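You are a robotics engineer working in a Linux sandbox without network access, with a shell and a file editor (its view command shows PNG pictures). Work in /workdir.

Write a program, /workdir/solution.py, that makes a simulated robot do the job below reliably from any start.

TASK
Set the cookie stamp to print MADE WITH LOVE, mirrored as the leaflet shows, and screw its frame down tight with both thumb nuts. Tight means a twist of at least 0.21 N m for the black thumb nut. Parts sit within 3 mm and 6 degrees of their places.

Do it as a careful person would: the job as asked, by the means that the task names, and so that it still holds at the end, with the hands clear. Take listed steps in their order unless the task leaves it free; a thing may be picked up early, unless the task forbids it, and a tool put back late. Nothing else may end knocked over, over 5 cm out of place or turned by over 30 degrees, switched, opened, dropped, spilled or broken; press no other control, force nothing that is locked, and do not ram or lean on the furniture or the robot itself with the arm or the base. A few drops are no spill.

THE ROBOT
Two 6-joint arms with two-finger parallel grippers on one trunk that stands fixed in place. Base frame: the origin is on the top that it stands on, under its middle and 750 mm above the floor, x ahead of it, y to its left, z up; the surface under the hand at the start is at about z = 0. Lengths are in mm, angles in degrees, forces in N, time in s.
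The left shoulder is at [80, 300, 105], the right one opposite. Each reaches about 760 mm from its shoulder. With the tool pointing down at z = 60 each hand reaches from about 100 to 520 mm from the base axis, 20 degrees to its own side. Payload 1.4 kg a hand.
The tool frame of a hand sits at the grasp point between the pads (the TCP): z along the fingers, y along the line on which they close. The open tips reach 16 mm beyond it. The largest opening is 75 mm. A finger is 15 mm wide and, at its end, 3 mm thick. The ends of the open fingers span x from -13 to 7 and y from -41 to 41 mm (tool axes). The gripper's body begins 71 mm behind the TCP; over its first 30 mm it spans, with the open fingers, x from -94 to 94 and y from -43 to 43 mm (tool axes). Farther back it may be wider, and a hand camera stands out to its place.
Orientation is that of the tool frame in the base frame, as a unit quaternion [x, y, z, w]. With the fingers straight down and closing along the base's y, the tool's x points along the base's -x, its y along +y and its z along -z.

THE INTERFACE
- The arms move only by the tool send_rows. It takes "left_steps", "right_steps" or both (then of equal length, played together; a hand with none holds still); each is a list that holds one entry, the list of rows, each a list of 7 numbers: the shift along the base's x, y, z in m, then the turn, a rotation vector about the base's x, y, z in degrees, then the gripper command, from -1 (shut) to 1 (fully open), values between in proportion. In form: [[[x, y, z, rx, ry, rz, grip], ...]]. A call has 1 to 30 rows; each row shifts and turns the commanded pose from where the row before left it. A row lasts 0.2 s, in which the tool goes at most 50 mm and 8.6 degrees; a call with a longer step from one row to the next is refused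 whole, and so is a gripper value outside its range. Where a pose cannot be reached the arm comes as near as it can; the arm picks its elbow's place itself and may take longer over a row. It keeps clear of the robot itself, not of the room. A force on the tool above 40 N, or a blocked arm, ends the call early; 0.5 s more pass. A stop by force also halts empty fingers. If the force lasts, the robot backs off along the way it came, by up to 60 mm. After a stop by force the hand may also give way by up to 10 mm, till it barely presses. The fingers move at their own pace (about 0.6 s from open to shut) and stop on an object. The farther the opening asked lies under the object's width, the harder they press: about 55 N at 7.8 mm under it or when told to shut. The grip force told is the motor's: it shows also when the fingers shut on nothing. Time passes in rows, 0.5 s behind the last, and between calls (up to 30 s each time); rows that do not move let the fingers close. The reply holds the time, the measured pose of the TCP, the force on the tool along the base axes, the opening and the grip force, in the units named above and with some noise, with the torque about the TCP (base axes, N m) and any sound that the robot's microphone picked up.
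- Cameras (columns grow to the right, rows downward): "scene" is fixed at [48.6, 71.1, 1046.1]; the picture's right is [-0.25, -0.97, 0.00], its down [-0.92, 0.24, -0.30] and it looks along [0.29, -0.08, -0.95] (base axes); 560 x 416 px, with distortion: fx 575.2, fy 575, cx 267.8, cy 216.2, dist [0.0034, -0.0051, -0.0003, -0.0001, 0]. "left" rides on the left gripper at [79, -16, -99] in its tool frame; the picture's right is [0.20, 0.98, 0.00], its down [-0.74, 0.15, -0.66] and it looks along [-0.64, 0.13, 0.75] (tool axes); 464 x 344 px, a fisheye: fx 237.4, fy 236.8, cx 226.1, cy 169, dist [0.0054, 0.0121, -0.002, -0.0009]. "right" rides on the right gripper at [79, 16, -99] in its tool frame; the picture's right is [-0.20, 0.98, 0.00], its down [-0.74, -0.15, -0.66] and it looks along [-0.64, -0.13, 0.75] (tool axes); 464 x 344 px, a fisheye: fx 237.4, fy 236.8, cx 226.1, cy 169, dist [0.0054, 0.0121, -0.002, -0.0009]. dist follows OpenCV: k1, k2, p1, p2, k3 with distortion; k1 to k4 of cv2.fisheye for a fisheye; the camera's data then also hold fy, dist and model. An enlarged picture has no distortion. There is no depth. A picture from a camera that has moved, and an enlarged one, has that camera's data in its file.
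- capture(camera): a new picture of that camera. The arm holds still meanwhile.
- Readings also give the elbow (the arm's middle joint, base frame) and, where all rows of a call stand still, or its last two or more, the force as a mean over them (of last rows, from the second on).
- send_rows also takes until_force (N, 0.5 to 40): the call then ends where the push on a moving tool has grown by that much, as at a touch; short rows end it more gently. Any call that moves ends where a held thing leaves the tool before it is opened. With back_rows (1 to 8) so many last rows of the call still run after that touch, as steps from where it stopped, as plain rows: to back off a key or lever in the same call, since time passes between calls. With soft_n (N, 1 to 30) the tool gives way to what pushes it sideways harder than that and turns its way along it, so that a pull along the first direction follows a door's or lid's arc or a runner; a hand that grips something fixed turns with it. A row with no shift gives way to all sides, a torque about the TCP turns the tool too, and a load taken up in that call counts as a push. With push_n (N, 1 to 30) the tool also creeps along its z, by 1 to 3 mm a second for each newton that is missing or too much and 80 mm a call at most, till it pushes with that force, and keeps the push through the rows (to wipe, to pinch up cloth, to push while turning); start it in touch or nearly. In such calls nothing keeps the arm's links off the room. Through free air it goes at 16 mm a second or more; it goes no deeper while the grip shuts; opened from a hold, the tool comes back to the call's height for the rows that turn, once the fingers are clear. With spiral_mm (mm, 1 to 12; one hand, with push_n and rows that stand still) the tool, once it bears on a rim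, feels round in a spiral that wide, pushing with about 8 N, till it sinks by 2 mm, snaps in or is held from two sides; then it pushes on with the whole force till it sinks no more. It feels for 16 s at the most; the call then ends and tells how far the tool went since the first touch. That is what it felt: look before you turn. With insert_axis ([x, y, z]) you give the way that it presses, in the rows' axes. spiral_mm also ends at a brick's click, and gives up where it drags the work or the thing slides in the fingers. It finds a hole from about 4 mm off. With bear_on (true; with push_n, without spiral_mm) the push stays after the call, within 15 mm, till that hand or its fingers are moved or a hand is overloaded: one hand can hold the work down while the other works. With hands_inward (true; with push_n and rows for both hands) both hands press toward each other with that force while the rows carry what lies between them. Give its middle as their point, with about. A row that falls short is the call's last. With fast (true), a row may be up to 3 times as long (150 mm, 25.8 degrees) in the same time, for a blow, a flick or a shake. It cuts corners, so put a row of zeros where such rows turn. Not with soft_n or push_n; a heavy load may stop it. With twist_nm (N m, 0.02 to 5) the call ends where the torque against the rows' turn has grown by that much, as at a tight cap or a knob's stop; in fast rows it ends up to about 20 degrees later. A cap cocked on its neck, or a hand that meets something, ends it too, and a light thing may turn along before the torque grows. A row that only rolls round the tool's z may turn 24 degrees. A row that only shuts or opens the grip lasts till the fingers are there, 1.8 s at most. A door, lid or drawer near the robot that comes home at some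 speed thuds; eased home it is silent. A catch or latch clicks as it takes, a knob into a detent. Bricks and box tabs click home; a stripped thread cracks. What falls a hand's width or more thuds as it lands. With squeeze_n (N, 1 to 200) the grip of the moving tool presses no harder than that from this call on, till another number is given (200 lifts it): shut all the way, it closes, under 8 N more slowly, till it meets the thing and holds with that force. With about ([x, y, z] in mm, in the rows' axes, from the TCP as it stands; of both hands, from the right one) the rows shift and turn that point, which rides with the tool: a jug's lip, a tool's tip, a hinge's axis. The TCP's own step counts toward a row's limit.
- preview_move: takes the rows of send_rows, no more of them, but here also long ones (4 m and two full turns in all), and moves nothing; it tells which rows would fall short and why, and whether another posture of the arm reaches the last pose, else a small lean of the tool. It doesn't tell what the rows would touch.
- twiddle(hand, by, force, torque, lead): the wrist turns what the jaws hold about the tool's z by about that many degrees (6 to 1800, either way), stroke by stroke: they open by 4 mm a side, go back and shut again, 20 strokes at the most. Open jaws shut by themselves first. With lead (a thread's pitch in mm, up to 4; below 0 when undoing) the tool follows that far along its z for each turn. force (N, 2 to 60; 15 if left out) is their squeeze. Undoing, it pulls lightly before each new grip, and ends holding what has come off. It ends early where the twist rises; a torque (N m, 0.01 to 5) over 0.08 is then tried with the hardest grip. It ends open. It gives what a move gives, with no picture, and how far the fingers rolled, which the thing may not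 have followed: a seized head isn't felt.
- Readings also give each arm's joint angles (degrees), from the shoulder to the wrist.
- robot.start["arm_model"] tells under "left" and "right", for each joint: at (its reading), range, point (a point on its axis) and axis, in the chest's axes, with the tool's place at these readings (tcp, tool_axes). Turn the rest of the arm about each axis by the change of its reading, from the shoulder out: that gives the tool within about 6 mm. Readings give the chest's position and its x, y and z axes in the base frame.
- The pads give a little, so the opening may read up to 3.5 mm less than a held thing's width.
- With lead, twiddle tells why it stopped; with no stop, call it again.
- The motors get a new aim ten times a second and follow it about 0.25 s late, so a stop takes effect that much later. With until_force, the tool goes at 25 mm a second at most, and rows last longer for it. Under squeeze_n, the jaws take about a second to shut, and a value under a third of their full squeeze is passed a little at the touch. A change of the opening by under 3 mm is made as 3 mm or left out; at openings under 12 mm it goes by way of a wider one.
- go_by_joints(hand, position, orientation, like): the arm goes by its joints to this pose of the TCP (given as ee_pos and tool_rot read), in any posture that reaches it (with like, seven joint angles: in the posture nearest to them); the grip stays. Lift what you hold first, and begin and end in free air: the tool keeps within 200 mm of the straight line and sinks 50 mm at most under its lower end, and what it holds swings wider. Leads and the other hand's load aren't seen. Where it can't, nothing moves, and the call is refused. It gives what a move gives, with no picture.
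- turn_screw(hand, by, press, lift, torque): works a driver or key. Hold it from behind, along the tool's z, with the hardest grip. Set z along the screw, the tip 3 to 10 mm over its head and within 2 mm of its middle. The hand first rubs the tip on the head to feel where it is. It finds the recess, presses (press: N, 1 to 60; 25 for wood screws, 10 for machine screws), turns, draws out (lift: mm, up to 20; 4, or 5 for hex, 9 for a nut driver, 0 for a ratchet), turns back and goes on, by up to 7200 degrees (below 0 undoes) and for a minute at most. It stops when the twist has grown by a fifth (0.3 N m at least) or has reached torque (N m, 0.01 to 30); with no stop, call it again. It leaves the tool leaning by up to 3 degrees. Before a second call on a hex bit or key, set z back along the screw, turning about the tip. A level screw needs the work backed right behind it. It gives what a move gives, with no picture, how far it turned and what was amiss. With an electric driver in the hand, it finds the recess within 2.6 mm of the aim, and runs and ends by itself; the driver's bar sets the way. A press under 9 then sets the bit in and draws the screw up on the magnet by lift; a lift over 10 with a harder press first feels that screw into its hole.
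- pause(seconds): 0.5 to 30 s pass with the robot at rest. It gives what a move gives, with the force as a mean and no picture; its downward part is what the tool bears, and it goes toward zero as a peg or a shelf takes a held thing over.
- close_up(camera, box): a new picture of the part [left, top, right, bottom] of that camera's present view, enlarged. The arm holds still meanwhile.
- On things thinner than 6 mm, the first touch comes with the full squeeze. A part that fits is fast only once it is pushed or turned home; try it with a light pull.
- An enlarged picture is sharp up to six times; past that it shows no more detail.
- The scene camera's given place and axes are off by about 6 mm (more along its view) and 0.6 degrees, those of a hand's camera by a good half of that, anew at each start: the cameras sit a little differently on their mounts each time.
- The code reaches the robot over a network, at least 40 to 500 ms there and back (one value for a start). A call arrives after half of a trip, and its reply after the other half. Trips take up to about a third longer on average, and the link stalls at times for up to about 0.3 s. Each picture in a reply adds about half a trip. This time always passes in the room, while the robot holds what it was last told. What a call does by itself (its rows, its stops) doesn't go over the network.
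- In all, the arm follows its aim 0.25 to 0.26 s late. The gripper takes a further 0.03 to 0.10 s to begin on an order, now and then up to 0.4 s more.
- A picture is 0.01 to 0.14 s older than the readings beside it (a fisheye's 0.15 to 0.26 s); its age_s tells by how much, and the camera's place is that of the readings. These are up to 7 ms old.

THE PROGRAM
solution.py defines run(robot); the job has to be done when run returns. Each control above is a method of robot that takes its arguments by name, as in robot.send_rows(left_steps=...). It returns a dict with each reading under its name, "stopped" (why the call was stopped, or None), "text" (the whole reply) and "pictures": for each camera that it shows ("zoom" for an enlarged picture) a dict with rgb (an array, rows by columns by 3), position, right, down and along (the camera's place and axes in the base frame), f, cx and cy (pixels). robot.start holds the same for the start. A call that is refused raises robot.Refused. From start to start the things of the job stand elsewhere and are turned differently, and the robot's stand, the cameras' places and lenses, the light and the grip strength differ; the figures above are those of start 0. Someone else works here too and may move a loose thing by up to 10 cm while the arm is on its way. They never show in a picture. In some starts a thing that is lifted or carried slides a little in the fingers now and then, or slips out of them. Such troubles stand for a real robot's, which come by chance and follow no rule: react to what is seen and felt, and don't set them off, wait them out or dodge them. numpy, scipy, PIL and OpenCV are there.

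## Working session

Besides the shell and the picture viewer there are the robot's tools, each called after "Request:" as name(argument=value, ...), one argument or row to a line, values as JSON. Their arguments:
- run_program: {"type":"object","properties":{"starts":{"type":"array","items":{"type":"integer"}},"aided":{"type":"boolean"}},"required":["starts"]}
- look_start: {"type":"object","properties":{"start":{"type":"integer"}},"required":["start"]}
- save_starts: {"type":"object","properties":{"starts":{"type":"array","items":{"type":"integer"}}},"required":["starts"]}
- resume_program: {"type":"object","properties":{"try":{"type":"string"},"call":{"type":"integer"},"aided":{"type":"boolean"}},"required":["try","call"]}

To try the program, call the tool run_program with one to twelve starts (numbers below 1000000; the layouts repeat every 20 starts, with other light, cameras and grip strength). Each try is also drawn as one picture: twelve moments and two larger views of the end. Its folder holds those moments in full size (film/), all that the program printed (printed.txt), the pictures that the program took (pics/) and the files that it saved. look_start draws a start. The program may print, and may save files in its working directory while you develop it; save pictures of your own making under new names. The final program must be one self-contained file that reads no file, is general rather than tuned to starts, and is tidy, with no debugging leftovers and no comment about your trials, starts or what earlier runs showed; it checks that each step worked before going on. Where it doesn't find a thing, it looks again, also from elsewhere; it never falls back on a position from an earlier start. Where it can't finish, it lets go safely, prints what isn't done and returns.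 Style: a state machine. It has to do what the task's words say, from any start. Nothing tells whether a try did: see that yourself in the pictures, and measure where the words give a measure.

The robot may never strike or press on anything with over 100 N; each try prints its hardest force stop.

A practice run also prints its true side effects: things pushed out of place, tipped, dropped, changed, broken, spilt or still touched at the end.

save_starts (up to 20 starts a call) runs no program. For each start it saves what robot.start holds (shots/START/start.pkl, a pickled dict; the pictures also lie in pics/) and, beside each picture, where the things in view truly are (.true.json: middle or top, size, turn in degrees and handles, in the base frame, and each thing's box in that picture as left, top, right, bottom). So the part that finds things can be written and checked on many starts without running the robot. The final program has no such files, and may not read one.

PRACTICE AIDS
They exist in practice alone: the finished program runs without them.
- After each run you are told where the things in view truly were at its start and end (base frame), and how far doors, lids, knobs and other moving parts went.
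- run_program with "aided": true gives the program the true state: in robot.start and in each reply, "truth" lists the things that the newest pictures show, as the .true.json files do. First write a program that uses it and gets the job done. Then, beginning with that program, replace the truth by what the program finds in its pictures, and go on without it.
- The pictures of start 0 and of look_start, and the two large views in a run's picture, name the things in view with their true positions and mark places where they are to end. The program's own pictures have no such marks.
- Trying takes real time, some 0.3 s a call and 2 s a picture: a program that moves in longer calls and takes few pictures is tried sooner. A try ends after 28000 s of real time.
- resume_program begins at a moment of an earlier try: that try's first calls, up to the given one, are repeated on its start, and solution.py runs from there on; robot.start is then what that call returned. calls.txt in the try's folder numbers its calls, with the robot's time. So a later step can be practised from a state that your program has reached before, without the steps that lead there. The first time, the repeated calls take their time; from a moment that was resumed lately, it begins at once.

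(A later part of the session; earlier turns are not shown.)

View /workdir/view/z.png

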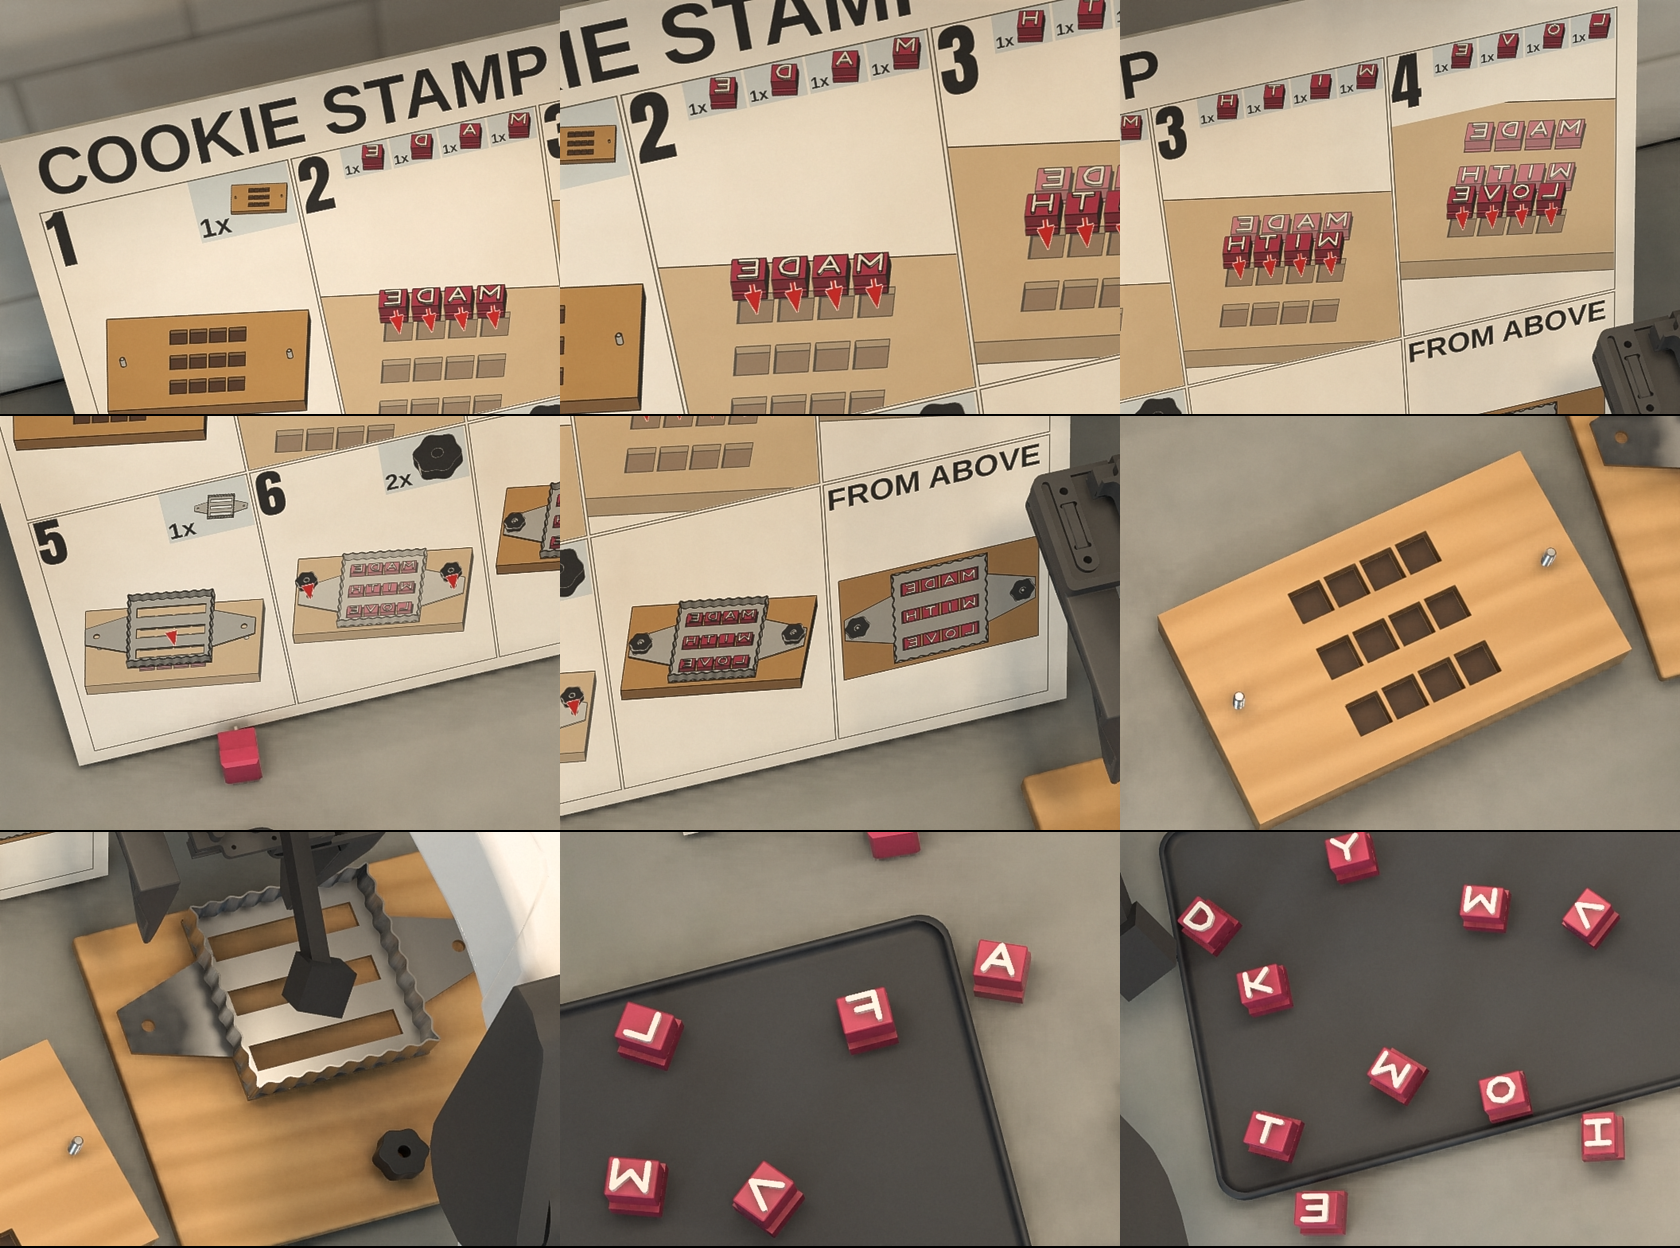

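View /workdir/view/z2.png

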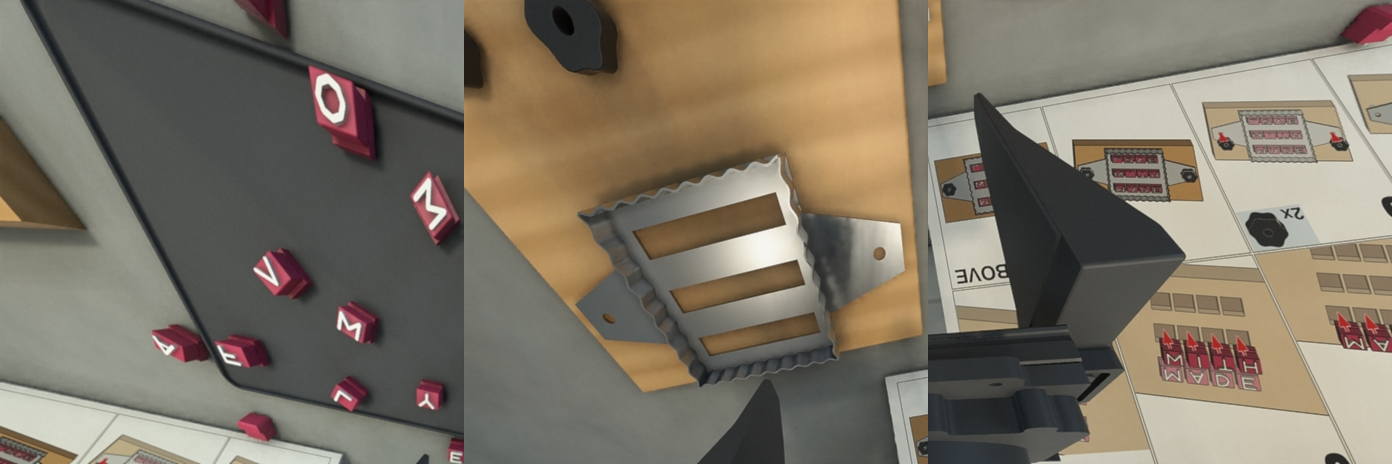

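View /workdir/runs/002_start0/film.png

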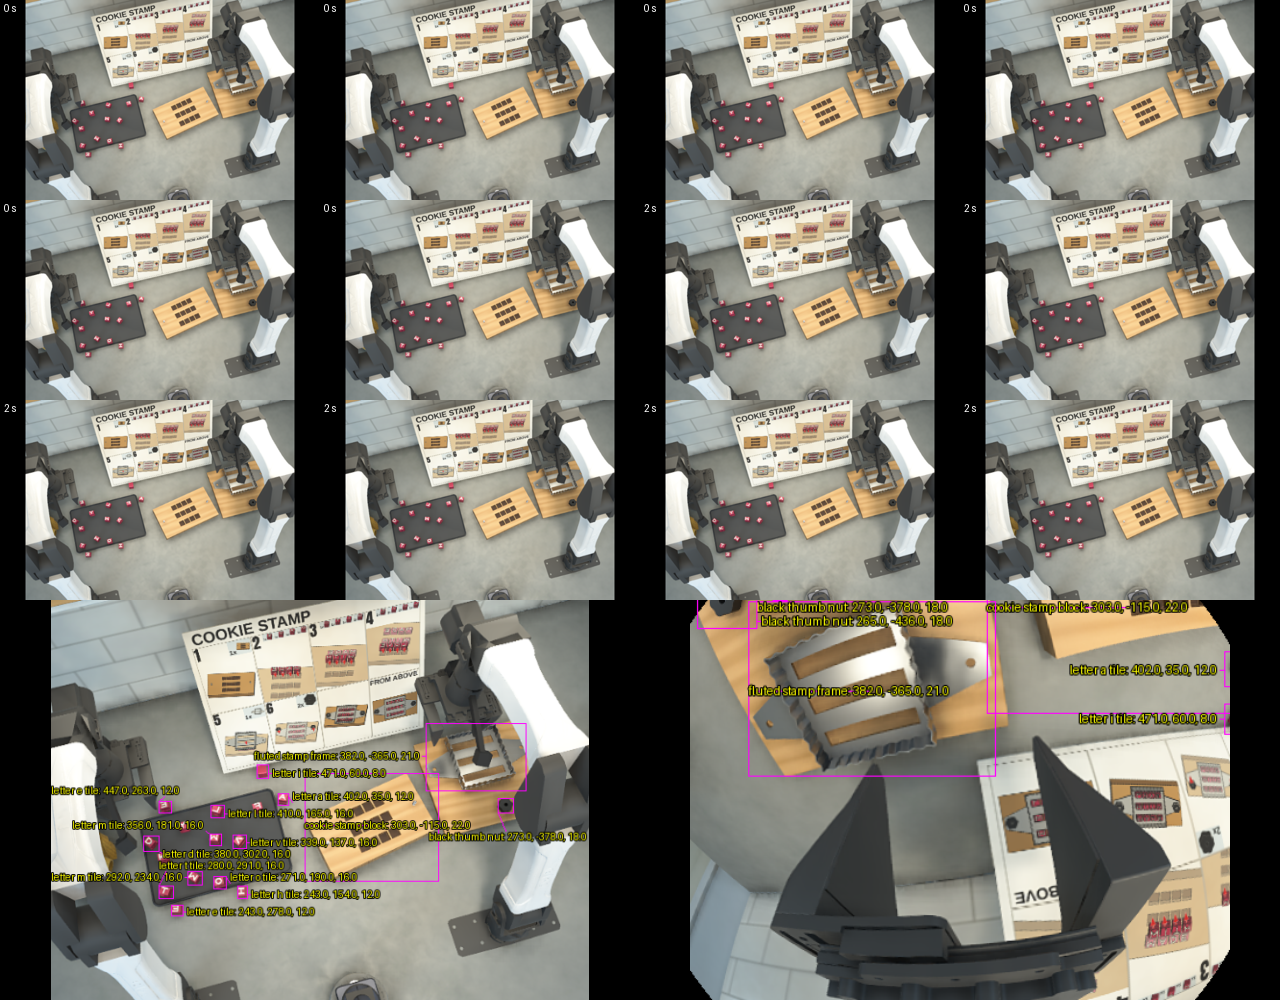

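```bash
mkdir -p /workdir/dev /workdir/data && cd /workdir
cat > dev/kin.py <<'EOF'
import numpy as np
from scipy.spatial.transform import Rotation as Rot
def rotm(axis,deg): return Rot.from_rotvec(np.asarray(axis,float)/np.linalg.norm(axis)*np.radians(deg)).as_matrix()
def pose(R,p):
    T=np.eye(4);T[:3,:3]=R;T[:3,3]=p;return T
def down(yaw): return rotm([0,0,1],yaw)@np.diag([-1.,1,-1])
class Model:
    def __init__(s,start,side):
        m=start['arm_model'][side]; idx=[0,1,3,4,5,6]
        c=np.array(start['chest position']); A=np.array(start['chest axes']).T
        s.at=np.array(m['at'])[idx]; s.range=np.array(m['range'])[idx]
        s.pt=np.array(m['point'])[idx]@A.T+c; s.ax=np.array(m['axis'])[idx]@A.T
        s.ax/=np.linalg.norm(s.ax,axis=1)[:,None]
        s.T0=pose(Rot.from_matrix(A@np.array(m['tool_axes']).T).as_matrix(),A@np.array(m['tcp'])+c)
    def fk(s,q,full=False):
        T=np.eye(4);P=[];X=[]
        for i in range(6):
            P.append(T[:3,:3]@s.pt[i]+T[:3,3]);X.append(T[:3,:3]@s.ax[i])
            R=rotm(s.ax[i],q[i]-s.at[i]); T=T@pose(R,s.pt[i]-R@s.pt[i])
        T=T@s.T0
        return (T,np.array(P),np.array(X)) if full else T
    def ik(s,T,q0=None):
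        q=np.array(s.at if q0 is None else q0,float)
        for it in range(60):
            F,P,X=s.fk(q,True)
            e=np.r_[T[:3,3]-F[:3,3],200*Rot.from_matrix(T[:3,:3]@F[:3,:3].T).as_rotvec()]
            if np.linalg.norm(e)<0.01: return q
            J=np.vstack([np.cross(X,F[:3,3]-P).T,200*X.T])
            dq=np.degrees(np.linalg.solve(J.T@J+np.eye(6)*10,J.T@e))
            q+=dq*min(1,20/np.abs(dq).max())
        return None
    def margin(s,T):
        q=s.ik(T)
        if q is None: return -99
        return min((q-s.range[:,0]).min(),(s.range[:,1]-q).min())
def tool(r,side): return pose(Rot.from_quat(r[side+'_tool_rot']).as_matrix(),np.array(r[side+'_ee_pos'],float))
def joints(r,side): return np.array(r[side+'_joint angles'])[[0,1,3,4,5,6]]
EOF
python3 - <<'EOF'
import sys,pickle; sys.path.insert(0,'/workdir/dev')
from kin import *
np.set_printoptions(precision=1,suppress=True,linewidth=200)
st=pickle.load(open('/workdir/shots/0/start.pkl','rb'))
M=Model(st,'right')
print(M.fk(M.at))
# reach for vertical tool
for z in [15,45,80,120,160]:
  print('z',z)
  for yaw in [0,60,90,115]:
    ok=[]
    for r in range(100,560,10):
        q=M.ik(pose(down(yaw),[60+r,-300,z]))
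        if q is not None and (q[:5]>M.range[:5,0]).all() and (q[:5]<M.range[:5,1]).all(): ok.append(r)
    print('  yaw',yaw,ok[:1],ok[-1:],len(ok))
EOF
cat > solution.py <<'EOF'
import numpy as np, pickle, os, sys, time
sys.path.insert(0,'/workdir/dev')
from kin import *
np.set_printoptions(precision=1,suppress=True,linewidth=200)
def run(robot):
    print(os.getcwd())
    side='right'
    M=Model(robot.start,side)
    r=robot.start
    T0=tool(r,side); cmd=T0[:3,3].copy()
    def mv(rows,**k):
        nonlocal r
        t=time.time()
        r=robot.send_rows(right_steps=[[list(map(float,x)) for x in rows]],**k)
        cmd[:]+=np.array(rows)[:,:3].sum(0)*1000
        T=tool(r,side)
        print(len(rows),np.array(rows)[:,:3].sum(0)*1000,'meas-cmd',T[:3,3]-cmd,'pos',T[:3,3],'rot',np.degrees(Rot.from_matrix(T[:3,:3]@T0[:3,:3].T).as_rotvec()),'q',joints(r,side),'F',r[side+'_wrist_force'],'fk',M.fk(joints(r,side))[:3,3]-T[:3,3],r['time'],round(time.time()-t,2))
    z=[0,0,0,0,0,0,1]
    mv([z]);mv([z]);mv([z]*5)
    mv([[-.01,.02,-.003,0,0,0,1]]*8)
    mv([z]);mv([z]);mv([z]*5)
    for ax in range(3):
        for sg in [1,-1]:
            for k in range(8):
                d=[0]*6+[1]; d[ax]=sg*.001
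                mv([d])
            print()
    for ax in range(3):
        for sg in [1,-1]:
            d=[0]*6+[1]; d[ax]=sg*.01
            mv([d]*3);mv([z]*3)
    try:
        open('test_out.txt','w').write('x')
        open('/workdir/data/test_out.txt','w').write('x')
    except Exception as e: print(e)
EOF
```

```text
[[  -1.     0.    -0.   398.6]
 [   0.     1.     0.  -294.2]
 [   0.     0.    -1.   125.5]
 [   0.     0.     0.     1. ]]
z 15
  yaw 0 [100] [460] 37
  yaw 60 [100] [480] 39
  yaw 90 [100] [500] 41
  yaw 115 [100] [520] 43
z 45
  yaw 0 [100] [450] 36
  yaw 60 [100] [470] 38
  yaw 90 [100] [490] 40
  yaw 115 [100] [510] 42
z 80
  yaw 0 [100] [430] 34
  yaw 60 [100] [450] 36
  yaw 90 [100] [470] 38
  yaw 115 [100] [490] 40
z 120
  yaw 0 [100] [390] 30
  yaw 60 [100] [410] 32
  yaw 90 [100] [430] 34
  yaw 115 [110] [450] 35
z 160
  yaw 0 [130] [320] 20
  yaw 60 [140] [340] 21
  yaw 90 [160] [360] 21
  yaw 115 [180] [380] 21
```

Request:
run_program(
  starts=[0],
)

```text
start 0: the program ran to its end; ended at 60 s after 67 calls; force stops 0; side effects: none; picture: runs/003_start0/film.png
truly, at the start (base frame, mm): cookie stamp block middle [303.0, -115.0, 22.0], turned -80.0 degrees; letter m tile middle [292.0, 234.0, 16.0], turned 45.0 degrees; letter a tile middle [402.0, 35.0, 12.0], turned -114.0 degrees; letter d tile middle [380.0, 302.0, 16.0], turned 39.0 degrees; letter e tile middle [243.0, 278.0, 12.0], turned -104.0 degrees; letter m tile middle [356.0, 181.0, 16.0], turned 70.0 degrees; letter i tile middle [471.0, 60.0, 8.0], turned -96.0 degrees; letter t tile middle [280.0, 291.0, 16.0], turned -119.0 degrees; letter h tile middle [243.0, 154.0, 12.0], turned 169.0 degrees; letter l tile middle [410.0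, 165.0, 16.0], turned -123.0 degrees; letter o tile middle [271.0, 190.0, 16.0], turned 89.0 degrees; letter v tile middle [339.0, 137.0, 16.0], turned 129.0 degrees; letter e tile middle [447.0, 263.0, 12.0], turned -88.0 degrees; fluted stamp frame middle [382.0, -365.0, 21.0], turned -90.0 degrees; black thumb nut middle [273.0, -378.0, 18.0], turned 142.0 degrees; black thumb nut middle [265.0, -436.0, 18.0], turned -105.0 degrees
truly, at the end (base frame, mm): cookie stamp block middle [303.0, -115.0, 22.0], turned -80.0 degrees; letter m tile middle [292.0, 234.0, 16.0], turned 45.0 degrees; letter a tile middle [402.0, 35.0, 12.0], turned -114.0 degrees; letter d tile middle [380.0, 302.0, 16.0], turned 39.0 degrees; letter e tile middle [243.0, 278.0, 12.0], turned -104.0 degrees; letter m tile middle [356.0, 181.0, 16.0], turned 70.0 degrees; letter i tile middle [471.0, 60.0, 8.0], turned -96.0 degrees; letter t tile middle [280.0, 291.0, 16.0], turned -119.0 degrees; letter h tile middle [243.0, 154.0, 12.0], turned 169.0 degrees; letter l tile middle [410.0, 165.0, 16.0], turned -123.0 degrees; letter o tile middle [271.0, 190.0, 16.0], turned 89.0 degrees; letter v tile middle [339.0, 137.0, 16.0], turned 129.0 degrees; letter e tile middle [447.0, 263.0, 12.0], turned -88.0 degrees; fluted stamp frame middle [382.0, -365.0, 21.0], turned -90.0 degrees; black thumb nut middle [273.0, -378.0, 18.0], turned 142.0 degrees; black thumb nut middle [265.0, -436.0, 18.0], turned -105.0 degrees
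.9] rot [-0.3  1.3 -0.1] q [28.6 17.1 90.9 73.3 89.  29.1] F [2.2, 1.2, 0.2] fk [ 0.3 -0.2 -0.1] 44.1 0.88
1 [ 0.  0. -1.] meas-cmd [-2.1  1.5 -2.7] pos [ 316.4 -132.5   99.9] rot [-0.3  1.3 -0.1] q [28.6 17.1 90.9 73.3 89.  29.1] F [3.3, 1.9, 1.2] fk [ 0.2 -0.1 -0.1] 44.8 0.63
1 [ 0.  0. -1.] meas-cmd [-1.1  1.6 -2.2] pos [ 317.4 -132.4   99.4] rot [-0.3  1.  -0.1] q [28.6 17.1 90.9 73.  89.  29.1] F [2.3, 1.9, 0.7] fk [0.3 0.4 0.2] 45.6 0.64

3 [30.  0.  0.] meas-cmd [-1.9  2.7  0.3] pos [ 346.6 -131.3  101.9] rot [ 0.6 -0.7 -0.6] q [26.5 21.2 84.6 73.4 89.  27.4] F [-4.0, -1.3, -1.5] fk [ 0.2  0.  -0.1] 46.8 1.02
3 [0 0 0] meas-cmd [-2.4  2.   1.2] pos [ 346.1 -132.   102.8] rot [ 0.5 -0.5 -0.3] q [26.5 21.2 84.4 73.8 89.  27.2] F [-4.5, -1.0, -1.3] fk [-0.   0.2  0. ] 47.9 0.93
3 [-30.   0.   0.] meas-cmd [ 0.6 -2.  -1.7] pos [ 319.1 -136.    99.9] rot [-0.3  1.3  0.5] q [27.9 17.3 90.6 73.4 89.  27.8] F [2.9, 1.1, 0.7] fk [ 0.3 -0.3  0.1] 49.1 1.02
3 [0 0 0] meas-cmd [ 1.4 -1.5 -2.6] pos [ 319.9 -135.5   99. ] rot [-0.3  1.   0.4] q [28.  17.3 90.8 73.1 89.  28. ] F [4.0, 1.1, 1.4] fk [-0.5 -0.   0. ] 50.3 1.18
3 [ 0. 30.  0.] meas-cmd [-3.4 -4.5  0.9] pos [ 315.1 -108.5  102.5] rot [0.2 0.1 0.7] q [32.2 18.4 88.4 73.2 89.  31.8] F [-3.6, -2.6, -2.5] fk [ 0.1 -0.1 -0.1] 51.4 0.98
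3 [0 0 0] meas-cmd [-3.4 -4.   0.6] pos [ 315.1 -108.   102.2] rot [0.2 0.2 0.3] q [32.2 18.5 88.4 73.2 89.  32.2] F [-3.1, -2.2, -0.8] fk [ 0.1 -0.3 -0.3] 52.6 0.97
3 [  0. -30.   0.] meas-cmd [ 0.2  3.4 -2.6] pos [ 318.7 -130.6   99. ] rot [-0.3  1.  -0.8] q [28.6 17.5 90.5 73.1 89.  29.8] F [3.4, 2.4, 0.8] fk [ 0.2 -0.2  0.1] 53.8 1.0
3 [0 0 0] meas-cmd [ 0.   2.6 -2.2] pos [ 318.5 -131.4   99.4] rot [-0.2  1.  -0.5] q [28.6 17.3 90.6 73.1 89.  29.3] F [3.2, 2.1, 1.7] fk [-0.   0.   0.4] 54.9 0.95
3 [ 0.  0. 30.] meas-cmd [  0.2   2.4 -10.7] pos [ 318.7 -131.6  120.9] rot [-0.3  0.9 -0.3] q [28.5 17.1 86.1 77.8 89.  29.3] F [-0.2, 0.7, -2.1] fk [-0.1 -0.4 -0.2] 56.1 1.3
3 [0 0 0] meas-cmd [ -2.1   1.2 -10. ] pos [ 316.4 -132.8  121.6] rot [-0.6  1.5 -0.3] q [28.5 17.1 86.  78.4 89.  29.3] F [-0.2, 0.6, -2.4] fk [ 0.3 -0.2 -0.1] 57.3 0.97
3 [  0.   0. -30.] meas-cmd [-2.7  1.   0.4] pos [ 315.8 -133.   102. ] rot [-0.5  1.4 -0.3] q [28.5 16.9 90.6 73.8 89.  29.3] F [1.6, 1.8, 1.7] fk [ 0.4 -0.2  0.3] 58.4 1.01
3 [0 0 0] meas-cmd [-0.7  2.1 -0.5] pos [ 317.8 -131.9  101.1] rot [-0.1  0.8 -0.3] q [28.5 16.9 90.7 73.1 89.  29.3] F [2.7, 2.3, 0.4] fk [ 0.6 -0.1  0.3] 59.6 0.98
```

```bash
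cd /workdir && cut -c1-190 runs/003_start0/printed.txt | sed 's/fk \[[^]]*\]//' | head -56; ls runs/003_start0 data . 
```

```text
/workdir/runs/003_start0
1 [0 0 0] meas-cmd [0.  0.3 0. ] pos [ 398.5 -293.7  125.6] rot [0. 0. 0.] q [ 0.6 25.3 73.5 81.6 89.3  0.9] F [0.5, -0.3, 0.7]  1.3 0.76
1 [0 0 0] meas-cmd [0.  0.3 0. ] pos [ 398.5 -293.7  125.6] rot [0. 0. 0.] q [ 0.6 25.3 73.5 81.6 89.3  0.9] F [0.5, 0.1, 0.0]  2.0 0.44
5 [0 0 0] meas-cmd [0.  0.3 0. ] pos [ 398.5 -293.7  125.6] rot [0. 0. 0.] q [ 0.6 25.3 73.5 81.6 89.3  0.9] F [-0.1, 0.2, -0.5]  3.6 0.96
8 [-80. 160. -24.] meas-cmd [-0.5 -2.6 -4.9] pos [ 318.  -136.6   96.7] rot [-0.4  1.5  1.5] q [28.1 17.3 91.3 72.9 89.  27. ] F [2.7, 2.4, 1.0]  5.8 1.5
1 [0 0 0] meas-cmd [-0.3 -0.3 -5. ] pos [ 318.2 -134.3   96.6] rot [-0.3  1.3  0.6] q [28.3 17.3 91.3 72.6 89.  28.1] F [3.8, 2.2, 1.5]  6.5 0.79
1 [0 0 0] meas-cmd [-0.3 -0.3 -5. ] pos [ 318.2 -134.3   96.6] rot [-0.3  1.3  0.6] q [28.3 17.3 91.3 72.6 89.  28.1] F [3.4, 2.0, 1.4]  7.3 0.49
5 [0 0 0] meas-cmd [-0.4 -0.3 -5. ] pos [ 318.1 -134.3   96.6] rot [-0.3  1.3  0.6] q [28.3 17.3 91.3 72.6 89.  28.1] F [4.1, 2.8, 1.1]  8.9 0.83
1 [1. 0. 0.] meas-cmd [-1.2 -0.6 -5. ] pos [ 318.3 -134.6   96.6] rot [-0.3  1.3  0.5] q [28.2 17.3 91.3 72.6 89.  28.1] F [1.9, 0.9, 0.6]  9.6 0.43
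1 [1. 0. 0.] meas-cmd [-2.2 -0.7 -5. ] pos [ 318.3 -134.7   96.6] rot [-0.3  1.3  0.5] q [28.2 17.3 91.3 72.6 89.  28.1] F [1.8, 0.9, 0.3]  10.4 0.41
1 [1. 0. 0.] meas-cmd [-3.  -0.8 -4.9] pos [ 318.5 -134.8   96.7] rot [-0.3  1.3  0.5] q [28.2 17.3 91.3 72.7 89.  28.1] F [0.2, 0.5, -0.8]  11.2 0.44
1 [1. 0. 0.] meas-cmd [-3.8 -1.3 -4.7] pos [ 318.7 -135.3   96.9] rot [-0.3  1.3  0.4] q [28.1 17.4 91.2 72.7 89.  28.1] F [0.2, -0.1, -0.3]  11.9 0.66
1 [1. 0. 0.] meas-cmd [-4.7 -1.3 -4.7] pos [ 318.8 -135.3   96.9] rot [-0.3  1.3  0.4] q [28.1 17.4 91.2 72.7 89.  28.1] F [-1.6, -0.9, -1.6]  12.7 0.43
1 [1. 0. 0.] meas-cmd [-5.1 -0.9 -4.1] pos [ 319.4 -134.9   97.5] rot [-0.2  1.1  0.4] q [28.1 17.4 91.  72.7 89.  28.1] F [-2.1, 0.3, -1.4]  13.5 0.42
1 [1. 0. 0.] meas-cmd [-5.2 -0.9 -3.7] pos [ 320.3 -134.9   97.9] rot [-0.2  0.9  0.2] q [28.  17.4 90.9 72.7 89.  28.1] F [-2.2, -0.6, -1.7]  14.2 0.42
1 [1. 0. 0.] meas-cmd [-5.1 -0.3 -2.8] pos [ 321.4 -134.3   98.8] rot [-0.2  0.8  0.2] q [28.  17.4 90.6 72.7 89.  28.1] F [-3.0, -1.4, -2.0]  15.0 0.43

1 [-1.  0.  0.] meas-cmd [-3.6  0.  -2.4] pos [ 321.9 -134.    99.2] rot [-0.1  0.7  0.2] q [28.  17.4 90.5 72.7 89.  28.1] F [-1.5, 0.1, -1.1]  15.8 0.43
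1 [-1.  0.  0.] meas-cmd [-2.7  0.  -2.4] pos [ 321.8 -134.    99.2] rot [-0.1  0.7  0.2] q [28.  17.4 90.5 72.7 89.  28.1] F [-0.9, -0.7, 0.2]  16.5 0.43
1 [-1.  0.  0.] meas-cmd [-1.7  0.  -2.3] pos [ 321.8 -134.    99.3] rot [-0.1  0.7  0.2] q [28.  17.4 90.6 72.7 89.  28.1] F [0.3, 0.5, 0.4]  17.3 0.72
1 [-1.  0.  0.] meas-cmd [-0.8  0.2 -2.3] pos [ 321.7 -133.8   99.3] rot [-0.1  0.7  0.3] q [28.  17.3 90.6 72.7 89.  28.1] F [0.7, 1.1, -0.4]  18.1 0.47
1 [-1.  0.  0.] meas-cmd [ 0.   0.2 -2.5] pos [ 321.5 -133.8   99.1] rot [-0.1  0.7  0.3] q [28.1 17.3 90.6 72.7 89.  28.1] F [2.3, 1.4, 0.4]  18.8 0.45
1 [-1.  0.  0.] meas-cmd [ 0.6  0.7 -2.4] pos [ 321.1 -133.3   99.2] rot [-0.1  0.7  0.5] q [28.2 17.3 90.6 72.6 89.  28.1] F [1.9, 1.4, 1.1]  19.6 0.43
1 [-1.  0.  0.] meas-cmd [ 1.4  0.8 -2.5] pos [ 320.9 -133.2   99.1] rot [-0.1  0.7  0.5] q [28.2 17.3 90.7 72.6 89.  28.1] F [3.6, 1.3, 0.4]  20.3 0.51
1 [-1.  0.  0.] meas-cmd [ 1.9  0.7 -2.8] pos [ 320.4 -133.3   98.8] rot [-0.1  0.8  0.5] q [28.3 17.3 90.8 72.6 89.  28.1] F [3.8, 1.7, 1.3]  21.1 0.5

1 [0. 1. 0.] meas-cmd [ 1.4 -0.1 -3.2] pos [ 319.9 -133.1   98.4] rot [-0.2  0.8  0.5] q [28.3 17.3 90.9 72.6 89.  28.2] F [2.7, 1.3, 1.2]  21.9 0.53
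1 [0. 1. 0.] meas-cmd [ 1.3 -0.9 -3.1] pos [ 319.8 -132.9   98.5] rot [-0.2  0.8  0.2] q [28.3 17.3 90.9 72.6 89.  28.4] F [2.7, 0.8, 0.9]  22.6 0.83
1 [0. 1. 0.] meas-cmd [ 0.9 -1.4 -3. ] pos [ 319.4 -132.4   98.6] rot [-0.2  0.8  0.2] q [28.4 17.3 90.9 72.6 89.  28.5] F [3.4, 0.3, 0.9]  23.4 0.72
1 [0. 1. 0.] meas-cmd [ 0.1 -1.2 -3.1] pos [ 318.6 -131.2   98.5] rot [-0.2  0.8  0.2] q [28.6 17.3 90.9 72.6 89.  28.7] F [3.0, 0.9, 0.5]  24.1 0.68
1 [0. 1. 0.] meas-cmd [-0.1 -1.7 -3.1] pos [ 318.4 -130.7   98.5] rot [-0.2  0.8  0.2] q [28.7 17.3 90.9 72.6 89.  28.8] F [2.1, 0.5, 0.8]  24.9 0.71
1 [0. 1. 0.] meas-cmd [-0.6 -1.7 -3.1] pos [ 317.9 -129.7   98.5] rot [-0.2  0.8  0.3] q [28.9 17.3 90.9 72.6 89.  29. ] F [0.9, -0.1, -0.6]  25.7 0.58
1 [0. 1. 0.] meas-cmd [-0.9 -2.2 -3. ] pos [ 317.6 -129.2   98.6] rot [-0.2  0.8  0.3] q [29.  17.3 90.9 72.7 89.  29.1] F [0.4, -0.4, 0.1]  26.4 0.54
1 [0. 1. 0.] meas-cmd [-1.1 -2.7 -3. ] pos [ 317.4 -128.7   98.6] rot [-0.2  0.8  0.3] q [29.1 17.3 90.9 72.6 89.  29.2] F [1.1, -0.8, 0.0]  27.2 0.52

1 [ 0. -1.  0.] meas-cmd [-1.1 -1.6 -3. ] pos [ 317.4 -128.6   98.6] rot [-0.2  0.8  0.2] q [29.1 17.3 90.9 72.6 89.  29.2] F [0.7, -0.1, 1.0]  28.0 0.71
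1 [ 0. -1.  0.] meas-cmd [-1.  -0.8 -3. ] pos [ 317.5 -128.8   98.6] rot [-0.2  0.8  0.2] q [29.1 17.3 90.9 72.6 89.  29.2] F [1.2, 0.6, -0.1]  28.8 0.47
1 [ 0. -1.  0.] meas-cmd [-0.8 -0.1 -3. ] pos [ 317.7 -129.1   98.6] rot [-0.2  0.8  0.2] q [29.  17.2 90.9 72.6 89.  29.2] F [2.1, 1.2, 0.7]  29.5 0.48
1 [ 0. -1.  0.] meas-cmd [-0.5  0.2 -3. ] pos [ 318.  -129.8   98.6] rot [-0.2  0.8  0.1] q [28.9 17.2 90.9 72.6 89.  29.2] F [2.9, 1.8, 0.9]  30.3 0.58
1 [ 0. -1.  0.] meas-cmd [-0.3  1.  -3. ] pos [ 318.2 -130.    98.6] rot [-0.2  0.8  0. ] q [28.9 17.2 90.9 72.6 89.  29.1] F [2.3, 1.6, 0.4]  31.1 0.62
1 [ 0. -1.  0.] meas-cmd [-0.2  1.8 -3. ] pos [ 318.3 -130.2   98.6] rot [-0.2  0.8  0. ] q [28.8 17.2 90.9 72.6 89.  29.1] F [2.3, 2.5, 0.8]  31.8 0.63
1 [ 0. -1.  0.] meas-cmd [-0.2  2.7 -3. ] pos [ 318.3 -130.3   98.6] rot [-0.2  0.8  0. ] q [28.8 17.2 90.9 72.6 89.  29.1] F [2.0, 2.0, -0.1]  32.6 0.67
1 [ 0. -1.  0.] meas-cmd [-0.2  3.8 -3.1] pos [ 318.3 -130.2   98.5] rot [-0.2  0.8  0. ] q [28.8 17.2 90.9 72.6 89.  29.1] F [3.3, 2.1, 1.2]  33.3 1.03

1 [0. 0. 1.] meas-cmd [-0.2  3.6 -4.1] pos [ 318.3 -130.4   98.5] rot [-0.2  0.8  0. ] q [28.8 17.2 90.9 72.6 89.  29.1] F [2.0, 2.0, 0.0]  34.1 0.72
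1 [0. 0. 1.] meas-cmd [-0.2  2.8 -4.9] pos [ 318.3 -131.2   98.7] rot [-0.1  0.9 -0.1] q [28.6 17.2 91.  72.6 89.  29.1] F [1.7, 1.8, 0.1]  34.9 0.66
1 [0. 0. 1.] meas-cmd [-0.1  2.8 -5.9] pos [ 318.4 -131.2   98.7] rot [-0.1  0.9 -0.1] q [28.6 17.2 90.9 72.7 89.  29.1] F [1.0, 1.3, -0.1]  35.6 0.69
1 [0. 0. 1.] meas-cmd [-0.3  2.7 -6.8] pos [ 318.2 -131.3   98.8] rot [-0.1  0.9 -0.1] q [28.6 17.2 90.9 72.7 89.  29.1] F [1.8, 1.4, -0.3]  36.4 0.71
1 [0. 0. 1.] meas-cmd [-0.7  2.5 -7.6] pos [ 317.8 -131.5   99. ] rot [-0.3  0.9 -0.1] q [28.6 17.2 90.9 72.8 89.  29.1] F [0.8, 0.8, -0.3]  37.2 0.67
1 [0. 0. 1.] meas-cmd [-0.7  2.1 -8.2] pos [ 317.8 -131.9   99.4] rot [-0.3  0.9 -0.1] q [28.6 17.2 90.9 72.9 89.  29.1] F [1.8, 1.1, -1.2]  37.9 0.69
1 [0. 0. 1.] meas-cmd [-1.2  1.9 -9.4] pos [ 317.3 -132.1   99.2] rot [-0.3  1.1 -0.1] q [28.6 17.2 90.9 73.1 89.  29.1] F [0.6, 0.8, -0.8]  38.7 0.93
1 [0. 0. 1.] meas-cmd [-2.4  1.6 -9.8] pos [ 316.1 -132.4   99.8] rot [-0.5  1.4 -0.1] q [28.6 17.2 90.9 73.3 89.  29.1] F [-0.3, -0.3, -2.6]  39.5 0.61

1 [ 0.  0. -1.] meas-cmd [-2.6  1.4 -8.7] pos [ 315.9 -132.6   99.9] rot [-0.5  1.4 -0.1] q [28.6 17.1 90.9 73.4 89.  29.1] F [-0.5, 1.1, -1.2]  40.2 0.63
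1 [ 0.  0. -1.] meas-cmd [-2.4  1.4 -7.7] pos [ 316.1 -132.6   99.9] rot [-0.5  1.4 -0.1] q [28.6 17.1 90.9 73.4 89.  29.1] F [0.0, 1.6, -1.4]  41.0 0.65
1 [ 0.  0. -1.] meas-cmd [-2.3  1.4 -6.7] pos [ 316.2 -132.6   99.9] rot [-0.5  1.4 -0.1] q [28.6 17.1 90.9 73.4 89.  29.1] F [0.6, 0.8, -1.2]  41.8 0.64
.:
data
dev
pics
runs
shots
solution.py
start0
view

data:
test_out.txt

runs/003_start0:
calls.txt
film
film.png
pics
printed.txt
solution.py
test_out.txt
```

```bash
cd /workdir
cat > dev/exp.py <<'EOF'
import numpy as np, pickle, time
from kin import *
np.set_printoptions(precision=2,suppress=True,linewidth=200)
def campose(p):
    R=np.array([p['right'],p['down'],p['along']],float).T
    return pose(Rot.from_matrix(R).as_matrix(),np.array(p['position'],float))
class A:
    def __init__(s,robot,side):
        s.robot=robot;s.side=side;s.M=Model(robot.start,side);s.r=robot.start
        s.cmd=tool(s.r,side);s.grip=1;s.log=[];s.pics=[]
        s.native=robot.start['pictures'][side]
        s.mount=np.linalg.inv(s.cmd)@campose(s.native)
    @property
    def T(s): return tool(s.r,s.side)
    @property
    def q(s): return joints(s.r,s.side)
    def go(s,T,grip=None,step=25,hold=0,**k):
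        if grip is not None: s.grip=grip
        d=T[:3,3]-s.cmd[:3,3]; rv=np.degrees(Rot.from_matrix(T[:3,:3]@s.cmd[:3,:3].T).as_rotvec())
        n=int(max(1,np.ceil(np.linalg.norm(d)/step),np.ceil(np.linalg.norm(rv)/8)))
        rows=[[*map(float,d/n/1000),*map(float,rv/n),float(s.grip)]]*n+[[0,0,0,0,0,0,float(s.grip)]]*hold
        for i in range(0,len(rows),30):
            s.r=s.robot.send_rows(**{s.side+'_steps':[rows[i:i+30]]},**k)
        s.cmd=T.copy()
        if s.r['stopped'] or 'out of reach' in s.r['text']: print('!!',s.r['stopped'],[l for l in s.r['text'].split('\n') if 'reach' in l])
        s.log.append((s.cmd.copy(),{k:v for k,v in s.r.items() if k not in('pictures','truth')}))
    def zoom(s,pts,pad=5,tag=None):
        C=np.linalg.inv(s.T@s.mount); P=np.asarray(pts,float)@C[:3,:3].T+C[:3,3]
        rr=np.hypot(P[:,0],P[:,1]);th=np.arctan2(rr,P[:,2]);n=s.native
        u=P[:,:2]/rr[:,None]*th[:,None]*n['f']+[n['cx'],n['cy']]
        lo=np.clip(u.min(0)-pad,0,[440,320]);hi=np.clip(u.max(0)+pad,24,[464,344])
        return s.box([int(lo[0]),int(lo[1]),int(hi[0]),int(hi[1])],tag)
    def box(s,box,tag=None):
        r=s.robot.close_up(camera=s.side,box=box);p=r['pictures']['zoom']
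        s.pics.append(dict(pic=p,r=s.log[-1][1] if s.log else None,tag=tag,box=box,cmd=s.cmd.copy(),truth=r.get('truth')))
        return p
    def cap(s,tag=None):
        r=s.robot.capture(camera=s.side);p=r['pictures'][s.side]
        s.pics.append(dict(pic=p,r=s.log[-1][1] if s.log else None,tag=tag,box=None,cmd=s.cmd.copy(),truth=r.get('truth')))
        return p
    def save(s):
        pickle.dump(dict(log=s.log,pics=s.pics,start=s.robot.start),open(f'{s.side}.pkl','wb'))
def cube(c,h): return np.array(c)+np.array([[a,b,d] for a in(-1,1) for b in(-1,1) for d in(-1,1)])*h
EOF
cat > solution.py <<'EOF'
import sys
sys.path.insert(0,'/workdir/dev')
from exp import *
def run(robot):
    rng=np.random.default_rng(0)
    B=[t for t in robot.start['truth'] if 'block' in t['name']][0]
    c=np.array(B['centre']);Rb=rotm([0,0,1],B['yaw'])
    pts=np.array([[a*45,b*45,0] for a in(-1,1) for b in(-1,1)])@Rb.T+[c[0],c[1],25]
    for side in ['right','left']:
        a=A(robot,side);home=a.cmd.copy()
        a.cap('start')
        base=np.array([60,-300 if side=='right' else 300])
        az=np.degrees(np.arctan2(*(c[:2]-base)[::-1]))
        n=0
        for k in range(400):
            yaw=az+rng.uniform(-112,112)
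            R=rotm([*rng.normal(size=2),0],rng.uniform(0,25))@down(yaw)
            p=np.array([c[0],c[1],0])+rotm([0,0,1],yaw)@[rng.uniform(0,45),rng.uniform(-30,30),rng.uniform(75,130)]
            T=pose(R,p)
            if a.M.margin(T)<3: continue
            mid=pose(down(az),[*(base+300*np.array([np.cos(np.radians(az)),np.sin(np.radians(az))])),120])
            a.go(mid); a.go(T,hold=3)
            a.zoom(pts,15,'block')
            if n%4==0: a.cap('wide')
            n+=1
            if n>=14: break
        a.go(mid)
        T=mid.copy();T[2,3]=80;q0=a.M.ik(T);a.go(T,hold=2)
        dq=np.zeros(6)
        for sg in [1]*10+[-1]*20+[1]*20:
            dq+=sg*.25*np.array([1,1,1,1,1,1]);a.go(a.M.fk(q0+dq))
        for k in range(30):
            dq=rng.uniform(-3,3,6);a.go(a.M.fk(q0+dq),hold=1)
        a.go(home)
        a.save()
EOF
```

```text
(no output)
```

Request:
run_program(
  starts=[0,5,9],
  aided=true,
)

```text
start 0: the program ran to its end; ended at 300 s after 260 calls; force stops 0; side effects: none; picture: runs/004_start0/film.png
truly, at the start (base frame, mm): cookie stamp block middle [303.0, -115.0, 22.0], turned -80.0 degrees; letter m tile middle [292.0, 234.0, 16.0], turned 45.0 degrees; letter a tile middle [402.0, 35.0, 12.0], turned -114.0 degrees; letter d tile middle [380.0, 302.0, 16.0], turned 39.0 degrees; letter e tile middle [243.0, 278.0, 12.0], turned -104.0 degrees; letter m tile middle [356.0, 181.0, 16.0], turned 70.0 degrees; letter i tile middle [471.0, 60.0, 8.0], turned -96.0 degrees; letter t tile middle [280.0, 291.0, 16.0], turned -119.0 degrees; letter h tile middle [243.0, 154.0, 12.0], turned 169.0 degrees; letter l tile middle [410.0, 165.0, 16.0], turned -123.0 degrees; letter o tile middle [271.0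, 190.0, 16.0], turned 89.0 degrees; letter v tile middle [339.0, 137.0, 16.0], turned 129.0 degrees; letter e tile middle [447.0, 263.0, 12.0], turned -88.0 degrees; fluted stamp frame middle [382.0, -365.0, 21.0], turned -90.0 degrees; black thumb nut middle [273.0, -378.0, 18.0], turned 142.0 degrees; black thumb nut middle [265.0, -436.0, 18.0], turned -105.0 degrees
truly, at the end (base frame, mm): cookie stamp block middle [303.0, -115.0, 22.0], turned -80.0 degrees; letter m tile middle [292.0, 234.0, 16.0], turned 45.0 degrees; letter a tile middle [402.0, 35.0, 12.0], turned -114.0 degrees; letter d tile middle [380.0, 302.0, 16.0], turned 39.0 degrees; letter e tile middle [243.0, 278.0, 12.0], turned -104.0 degrees; letter m tile middle [356.0, 181.0, 16.0], turned 70.0 degrees; letter i tile middle [471.0, 60.0, 8.0], turned -96.0 degrees; letter t tile middle [280.0, 291.0, 16.0], turned -119.0 degrees; letter h tile middle [243.0, 154.0, 12.0], turned 169.0 degrees; letter l tile middle [410.0, 165.0, 16.0], turned -123.0 degrees; letter o tile middle [271.0, 190.0, 16.0], turned 89.0 degrees; letter v tile middle [339.0, 137.0, 16.0], turned 129.0 degrees; letter e tile middle [447.0, 263.0, 12.0], turned -88.0 degrees; fluted stamp frame middle [382.0, -365.0, 21.0], turned -90.0 degrees; black thumb nut middle [273.0, -378.0, 18.0], turned 142.0 degrees; black thumb nut middle [265.0, -436.0, 18.0], turned -105.0 degrees

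start 5: the program ran to its end; ended at 337 s after 260 calls; force stops 0; side effects: none; picture: runs/004_start5/film.png
truly, at the start (base frame, mm): cookie stamp block middle [331.0, -14.0, 22.0], turned -49.0 degrees; letter m tile middle [340.0, 371.0, 16.0], turned -33.0 degrees; letter a tile middle [383.0, 288.0, 16.0], turned -49.0 degrees; letter d tile middle [275.0, 262.0, 9.0], turned -167.0 degrees; letter e tile middle [391.0, 177.0, 16.0], turned 177.0 degrees; letter m tile middle [345.0, 285.0, 16.0], turned -90.0 degrees; letter i tile middle [495.0, 233.0, 12.0], turned -106.0 degrees; letter t tile middle [338.0, 225.0, 16.0], turned -146.0 degrees; letter h tile middle [404.0, 138.0, 12.0], turned 11.0 degrees; letter l tile middle [453.0, 298.0, 16.0], turned -10.0 degrees; letter o tile middle [409.0, 243.0, 16.0], turned 26.0 degrees; letter v tile middle [345.0, 187.0, 16.0], turned -90.0 degrees; letter e tile middle [356.0, 330.0, 16.0], turned -144.0 degrees; fluted stamp frame middle [436.0, -329.0, 21.0], turned -180.0 degrees; black thumb nut middle [403.0, -215.0, 18.0], turned 162.0 degrees; black thumb nut middle [292.0, -281.0, 18.0], turned 169.0 degrees
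truly, at the end (base frame, mm): cookie stamp block middle [331.0, -14.0, 22.0], turned -49.0 degrees; letter m tile middle [340.0, 371.0, 16.0], turned -33.0 degrees; letter a tile middle [383.0, 288.0, 16.0], turned -49.0 degrees; letter d tile middle [275.0, 262.0, 9.0], turned -167.0 degrees; letter e tile middle [391.0, 177.0, 16.0], turned 177.0 degrees; letter m tile middle [345.0, 285.0, 16.0], turned -90.0 degrees; letter i tile middle [495.0, 233.0, 12.0], turned -106.0 degrees; letter t tile middle [338.0, 225.0, 16.0], turned -146.0 degrees; letter h tile middle [404.0, 138.0, 12.0], turned 11.0 degrees; letter l tile middle [453.0, 298.0, 16.0], turned -10.0 degrees; letter o tile middle [409.0, 243.0, 16.0], turned 26.0 degrees; letter v tile middle [345.0, 187.0, 16.0], turned -90.0 degrees; letter e tile middle [356.0, 330.0, 16.0], turned -144.0 degrees; fluted stamp frame middle [436.0, -329.0, 21.0], turned -180.0 degrees; black thumb nut middle [403.0, -215.0, 18.0], turned 162.0 degrees; black thumb nut middle [292.0, -281.0, 18.0], turned 169.0 degrees

start 9: the program ran to its end; ended at 370 s after 260 calls; force stops 0; side effects: none; picture: runs/004_start9/film.png
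truly, at the start (base frame, mm): cookie stamp block middle [291.0, -64.0, 22.0], turned -155.0 degrees; letter m tile middle [447.0, 363.0, 12.0], turned 119.0 degrees; letter a tile middle [287.0, 247.0, 16.0], turned 85.0 degrees; letter d tile middle [296.0, 316.0, 16.0], turned -100.0 degrees; letter e tile middle [259.0, 383.0, 12.0], turned -58.0 degrees; letter m tile middle [243.0, 178.0, 12.0], turned -1.0 degrees; letter i tile middle [242.0, 144.0, 12.0], turned -82.0 degrees; letter t tile middle [382.0, 192.0, 16.0], turned -113.0 degrees; letter h tile middle [353.0, 297.0, 16.0], turned -31.0 degrees; letter l tile middle [448.0, 181.0, 12.0], turned -1.0 degrees; letter o tile middle [402.0, 232.0, 16.0], turned -113.0 degrees; letter v tile middle [369.0, 85.0, 12.0], turned -96.0 degrees; letter e tile middle [249.0, 94.0, 12.0], turned -139.0 degrees; fluted stamp frame middle [389.0, -313.0, 21.0], turned -88.0 degrees; black thumb nut middle [271.0, -194.0, 12.0], turned 2.0 degrees; black thumb nut middle [270.0, -397.0, 18.0], turned 33.0 degrees
truly, at the end (base frame, mm): cookie stamp block middle [291.0, -64.0, 22.0], turned -155.0 degrees; letter m tile middle [447.0, 363.0, 12.0], turned 119.0 degrees; letter a tile middle [287.0, 247.0, 16.0], turned 85.0 degrees; letter d tile middle [296.0, 316.0, 16.0], turned -100.0 degrees; letter e tile middle [259.0, 383.0, 12.0], turned -58.0 degrees; letter m tile middle [243.0, 178.0, 12.0], turned -1.0 degrees; letter i tile middle [242.0, 144.0, 12.0], turned -82.0 degrees; letter t tile middle [382.0, 192.0, 16.0], turned -113.0 degrees; letter h tile middle [353.0, 297.0, 16.0], turned -31.0 degrees; letter l tile middle [448.0, 181.0, 12.0], turned -1.0 degrees; letter o tile middle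 [402.0, 232.0, 16.0], turned -113.0 degrees; letter v tile middle [369.0, 85.0, 12.0], turned -96.0 degrees; letter e tile middle [249.0, 94.0, 12.0], turned -139.0 degrees; fluted stamp frame middle [389.0, -313.0, 21.0], turned -88.0 degrees; black thumb nut middle [271.0, -194.0, 12.0], turned 2.0 degrees; black thumb nut middle [270.0, -397.0, 18.0], turned 33.0 degrees
```

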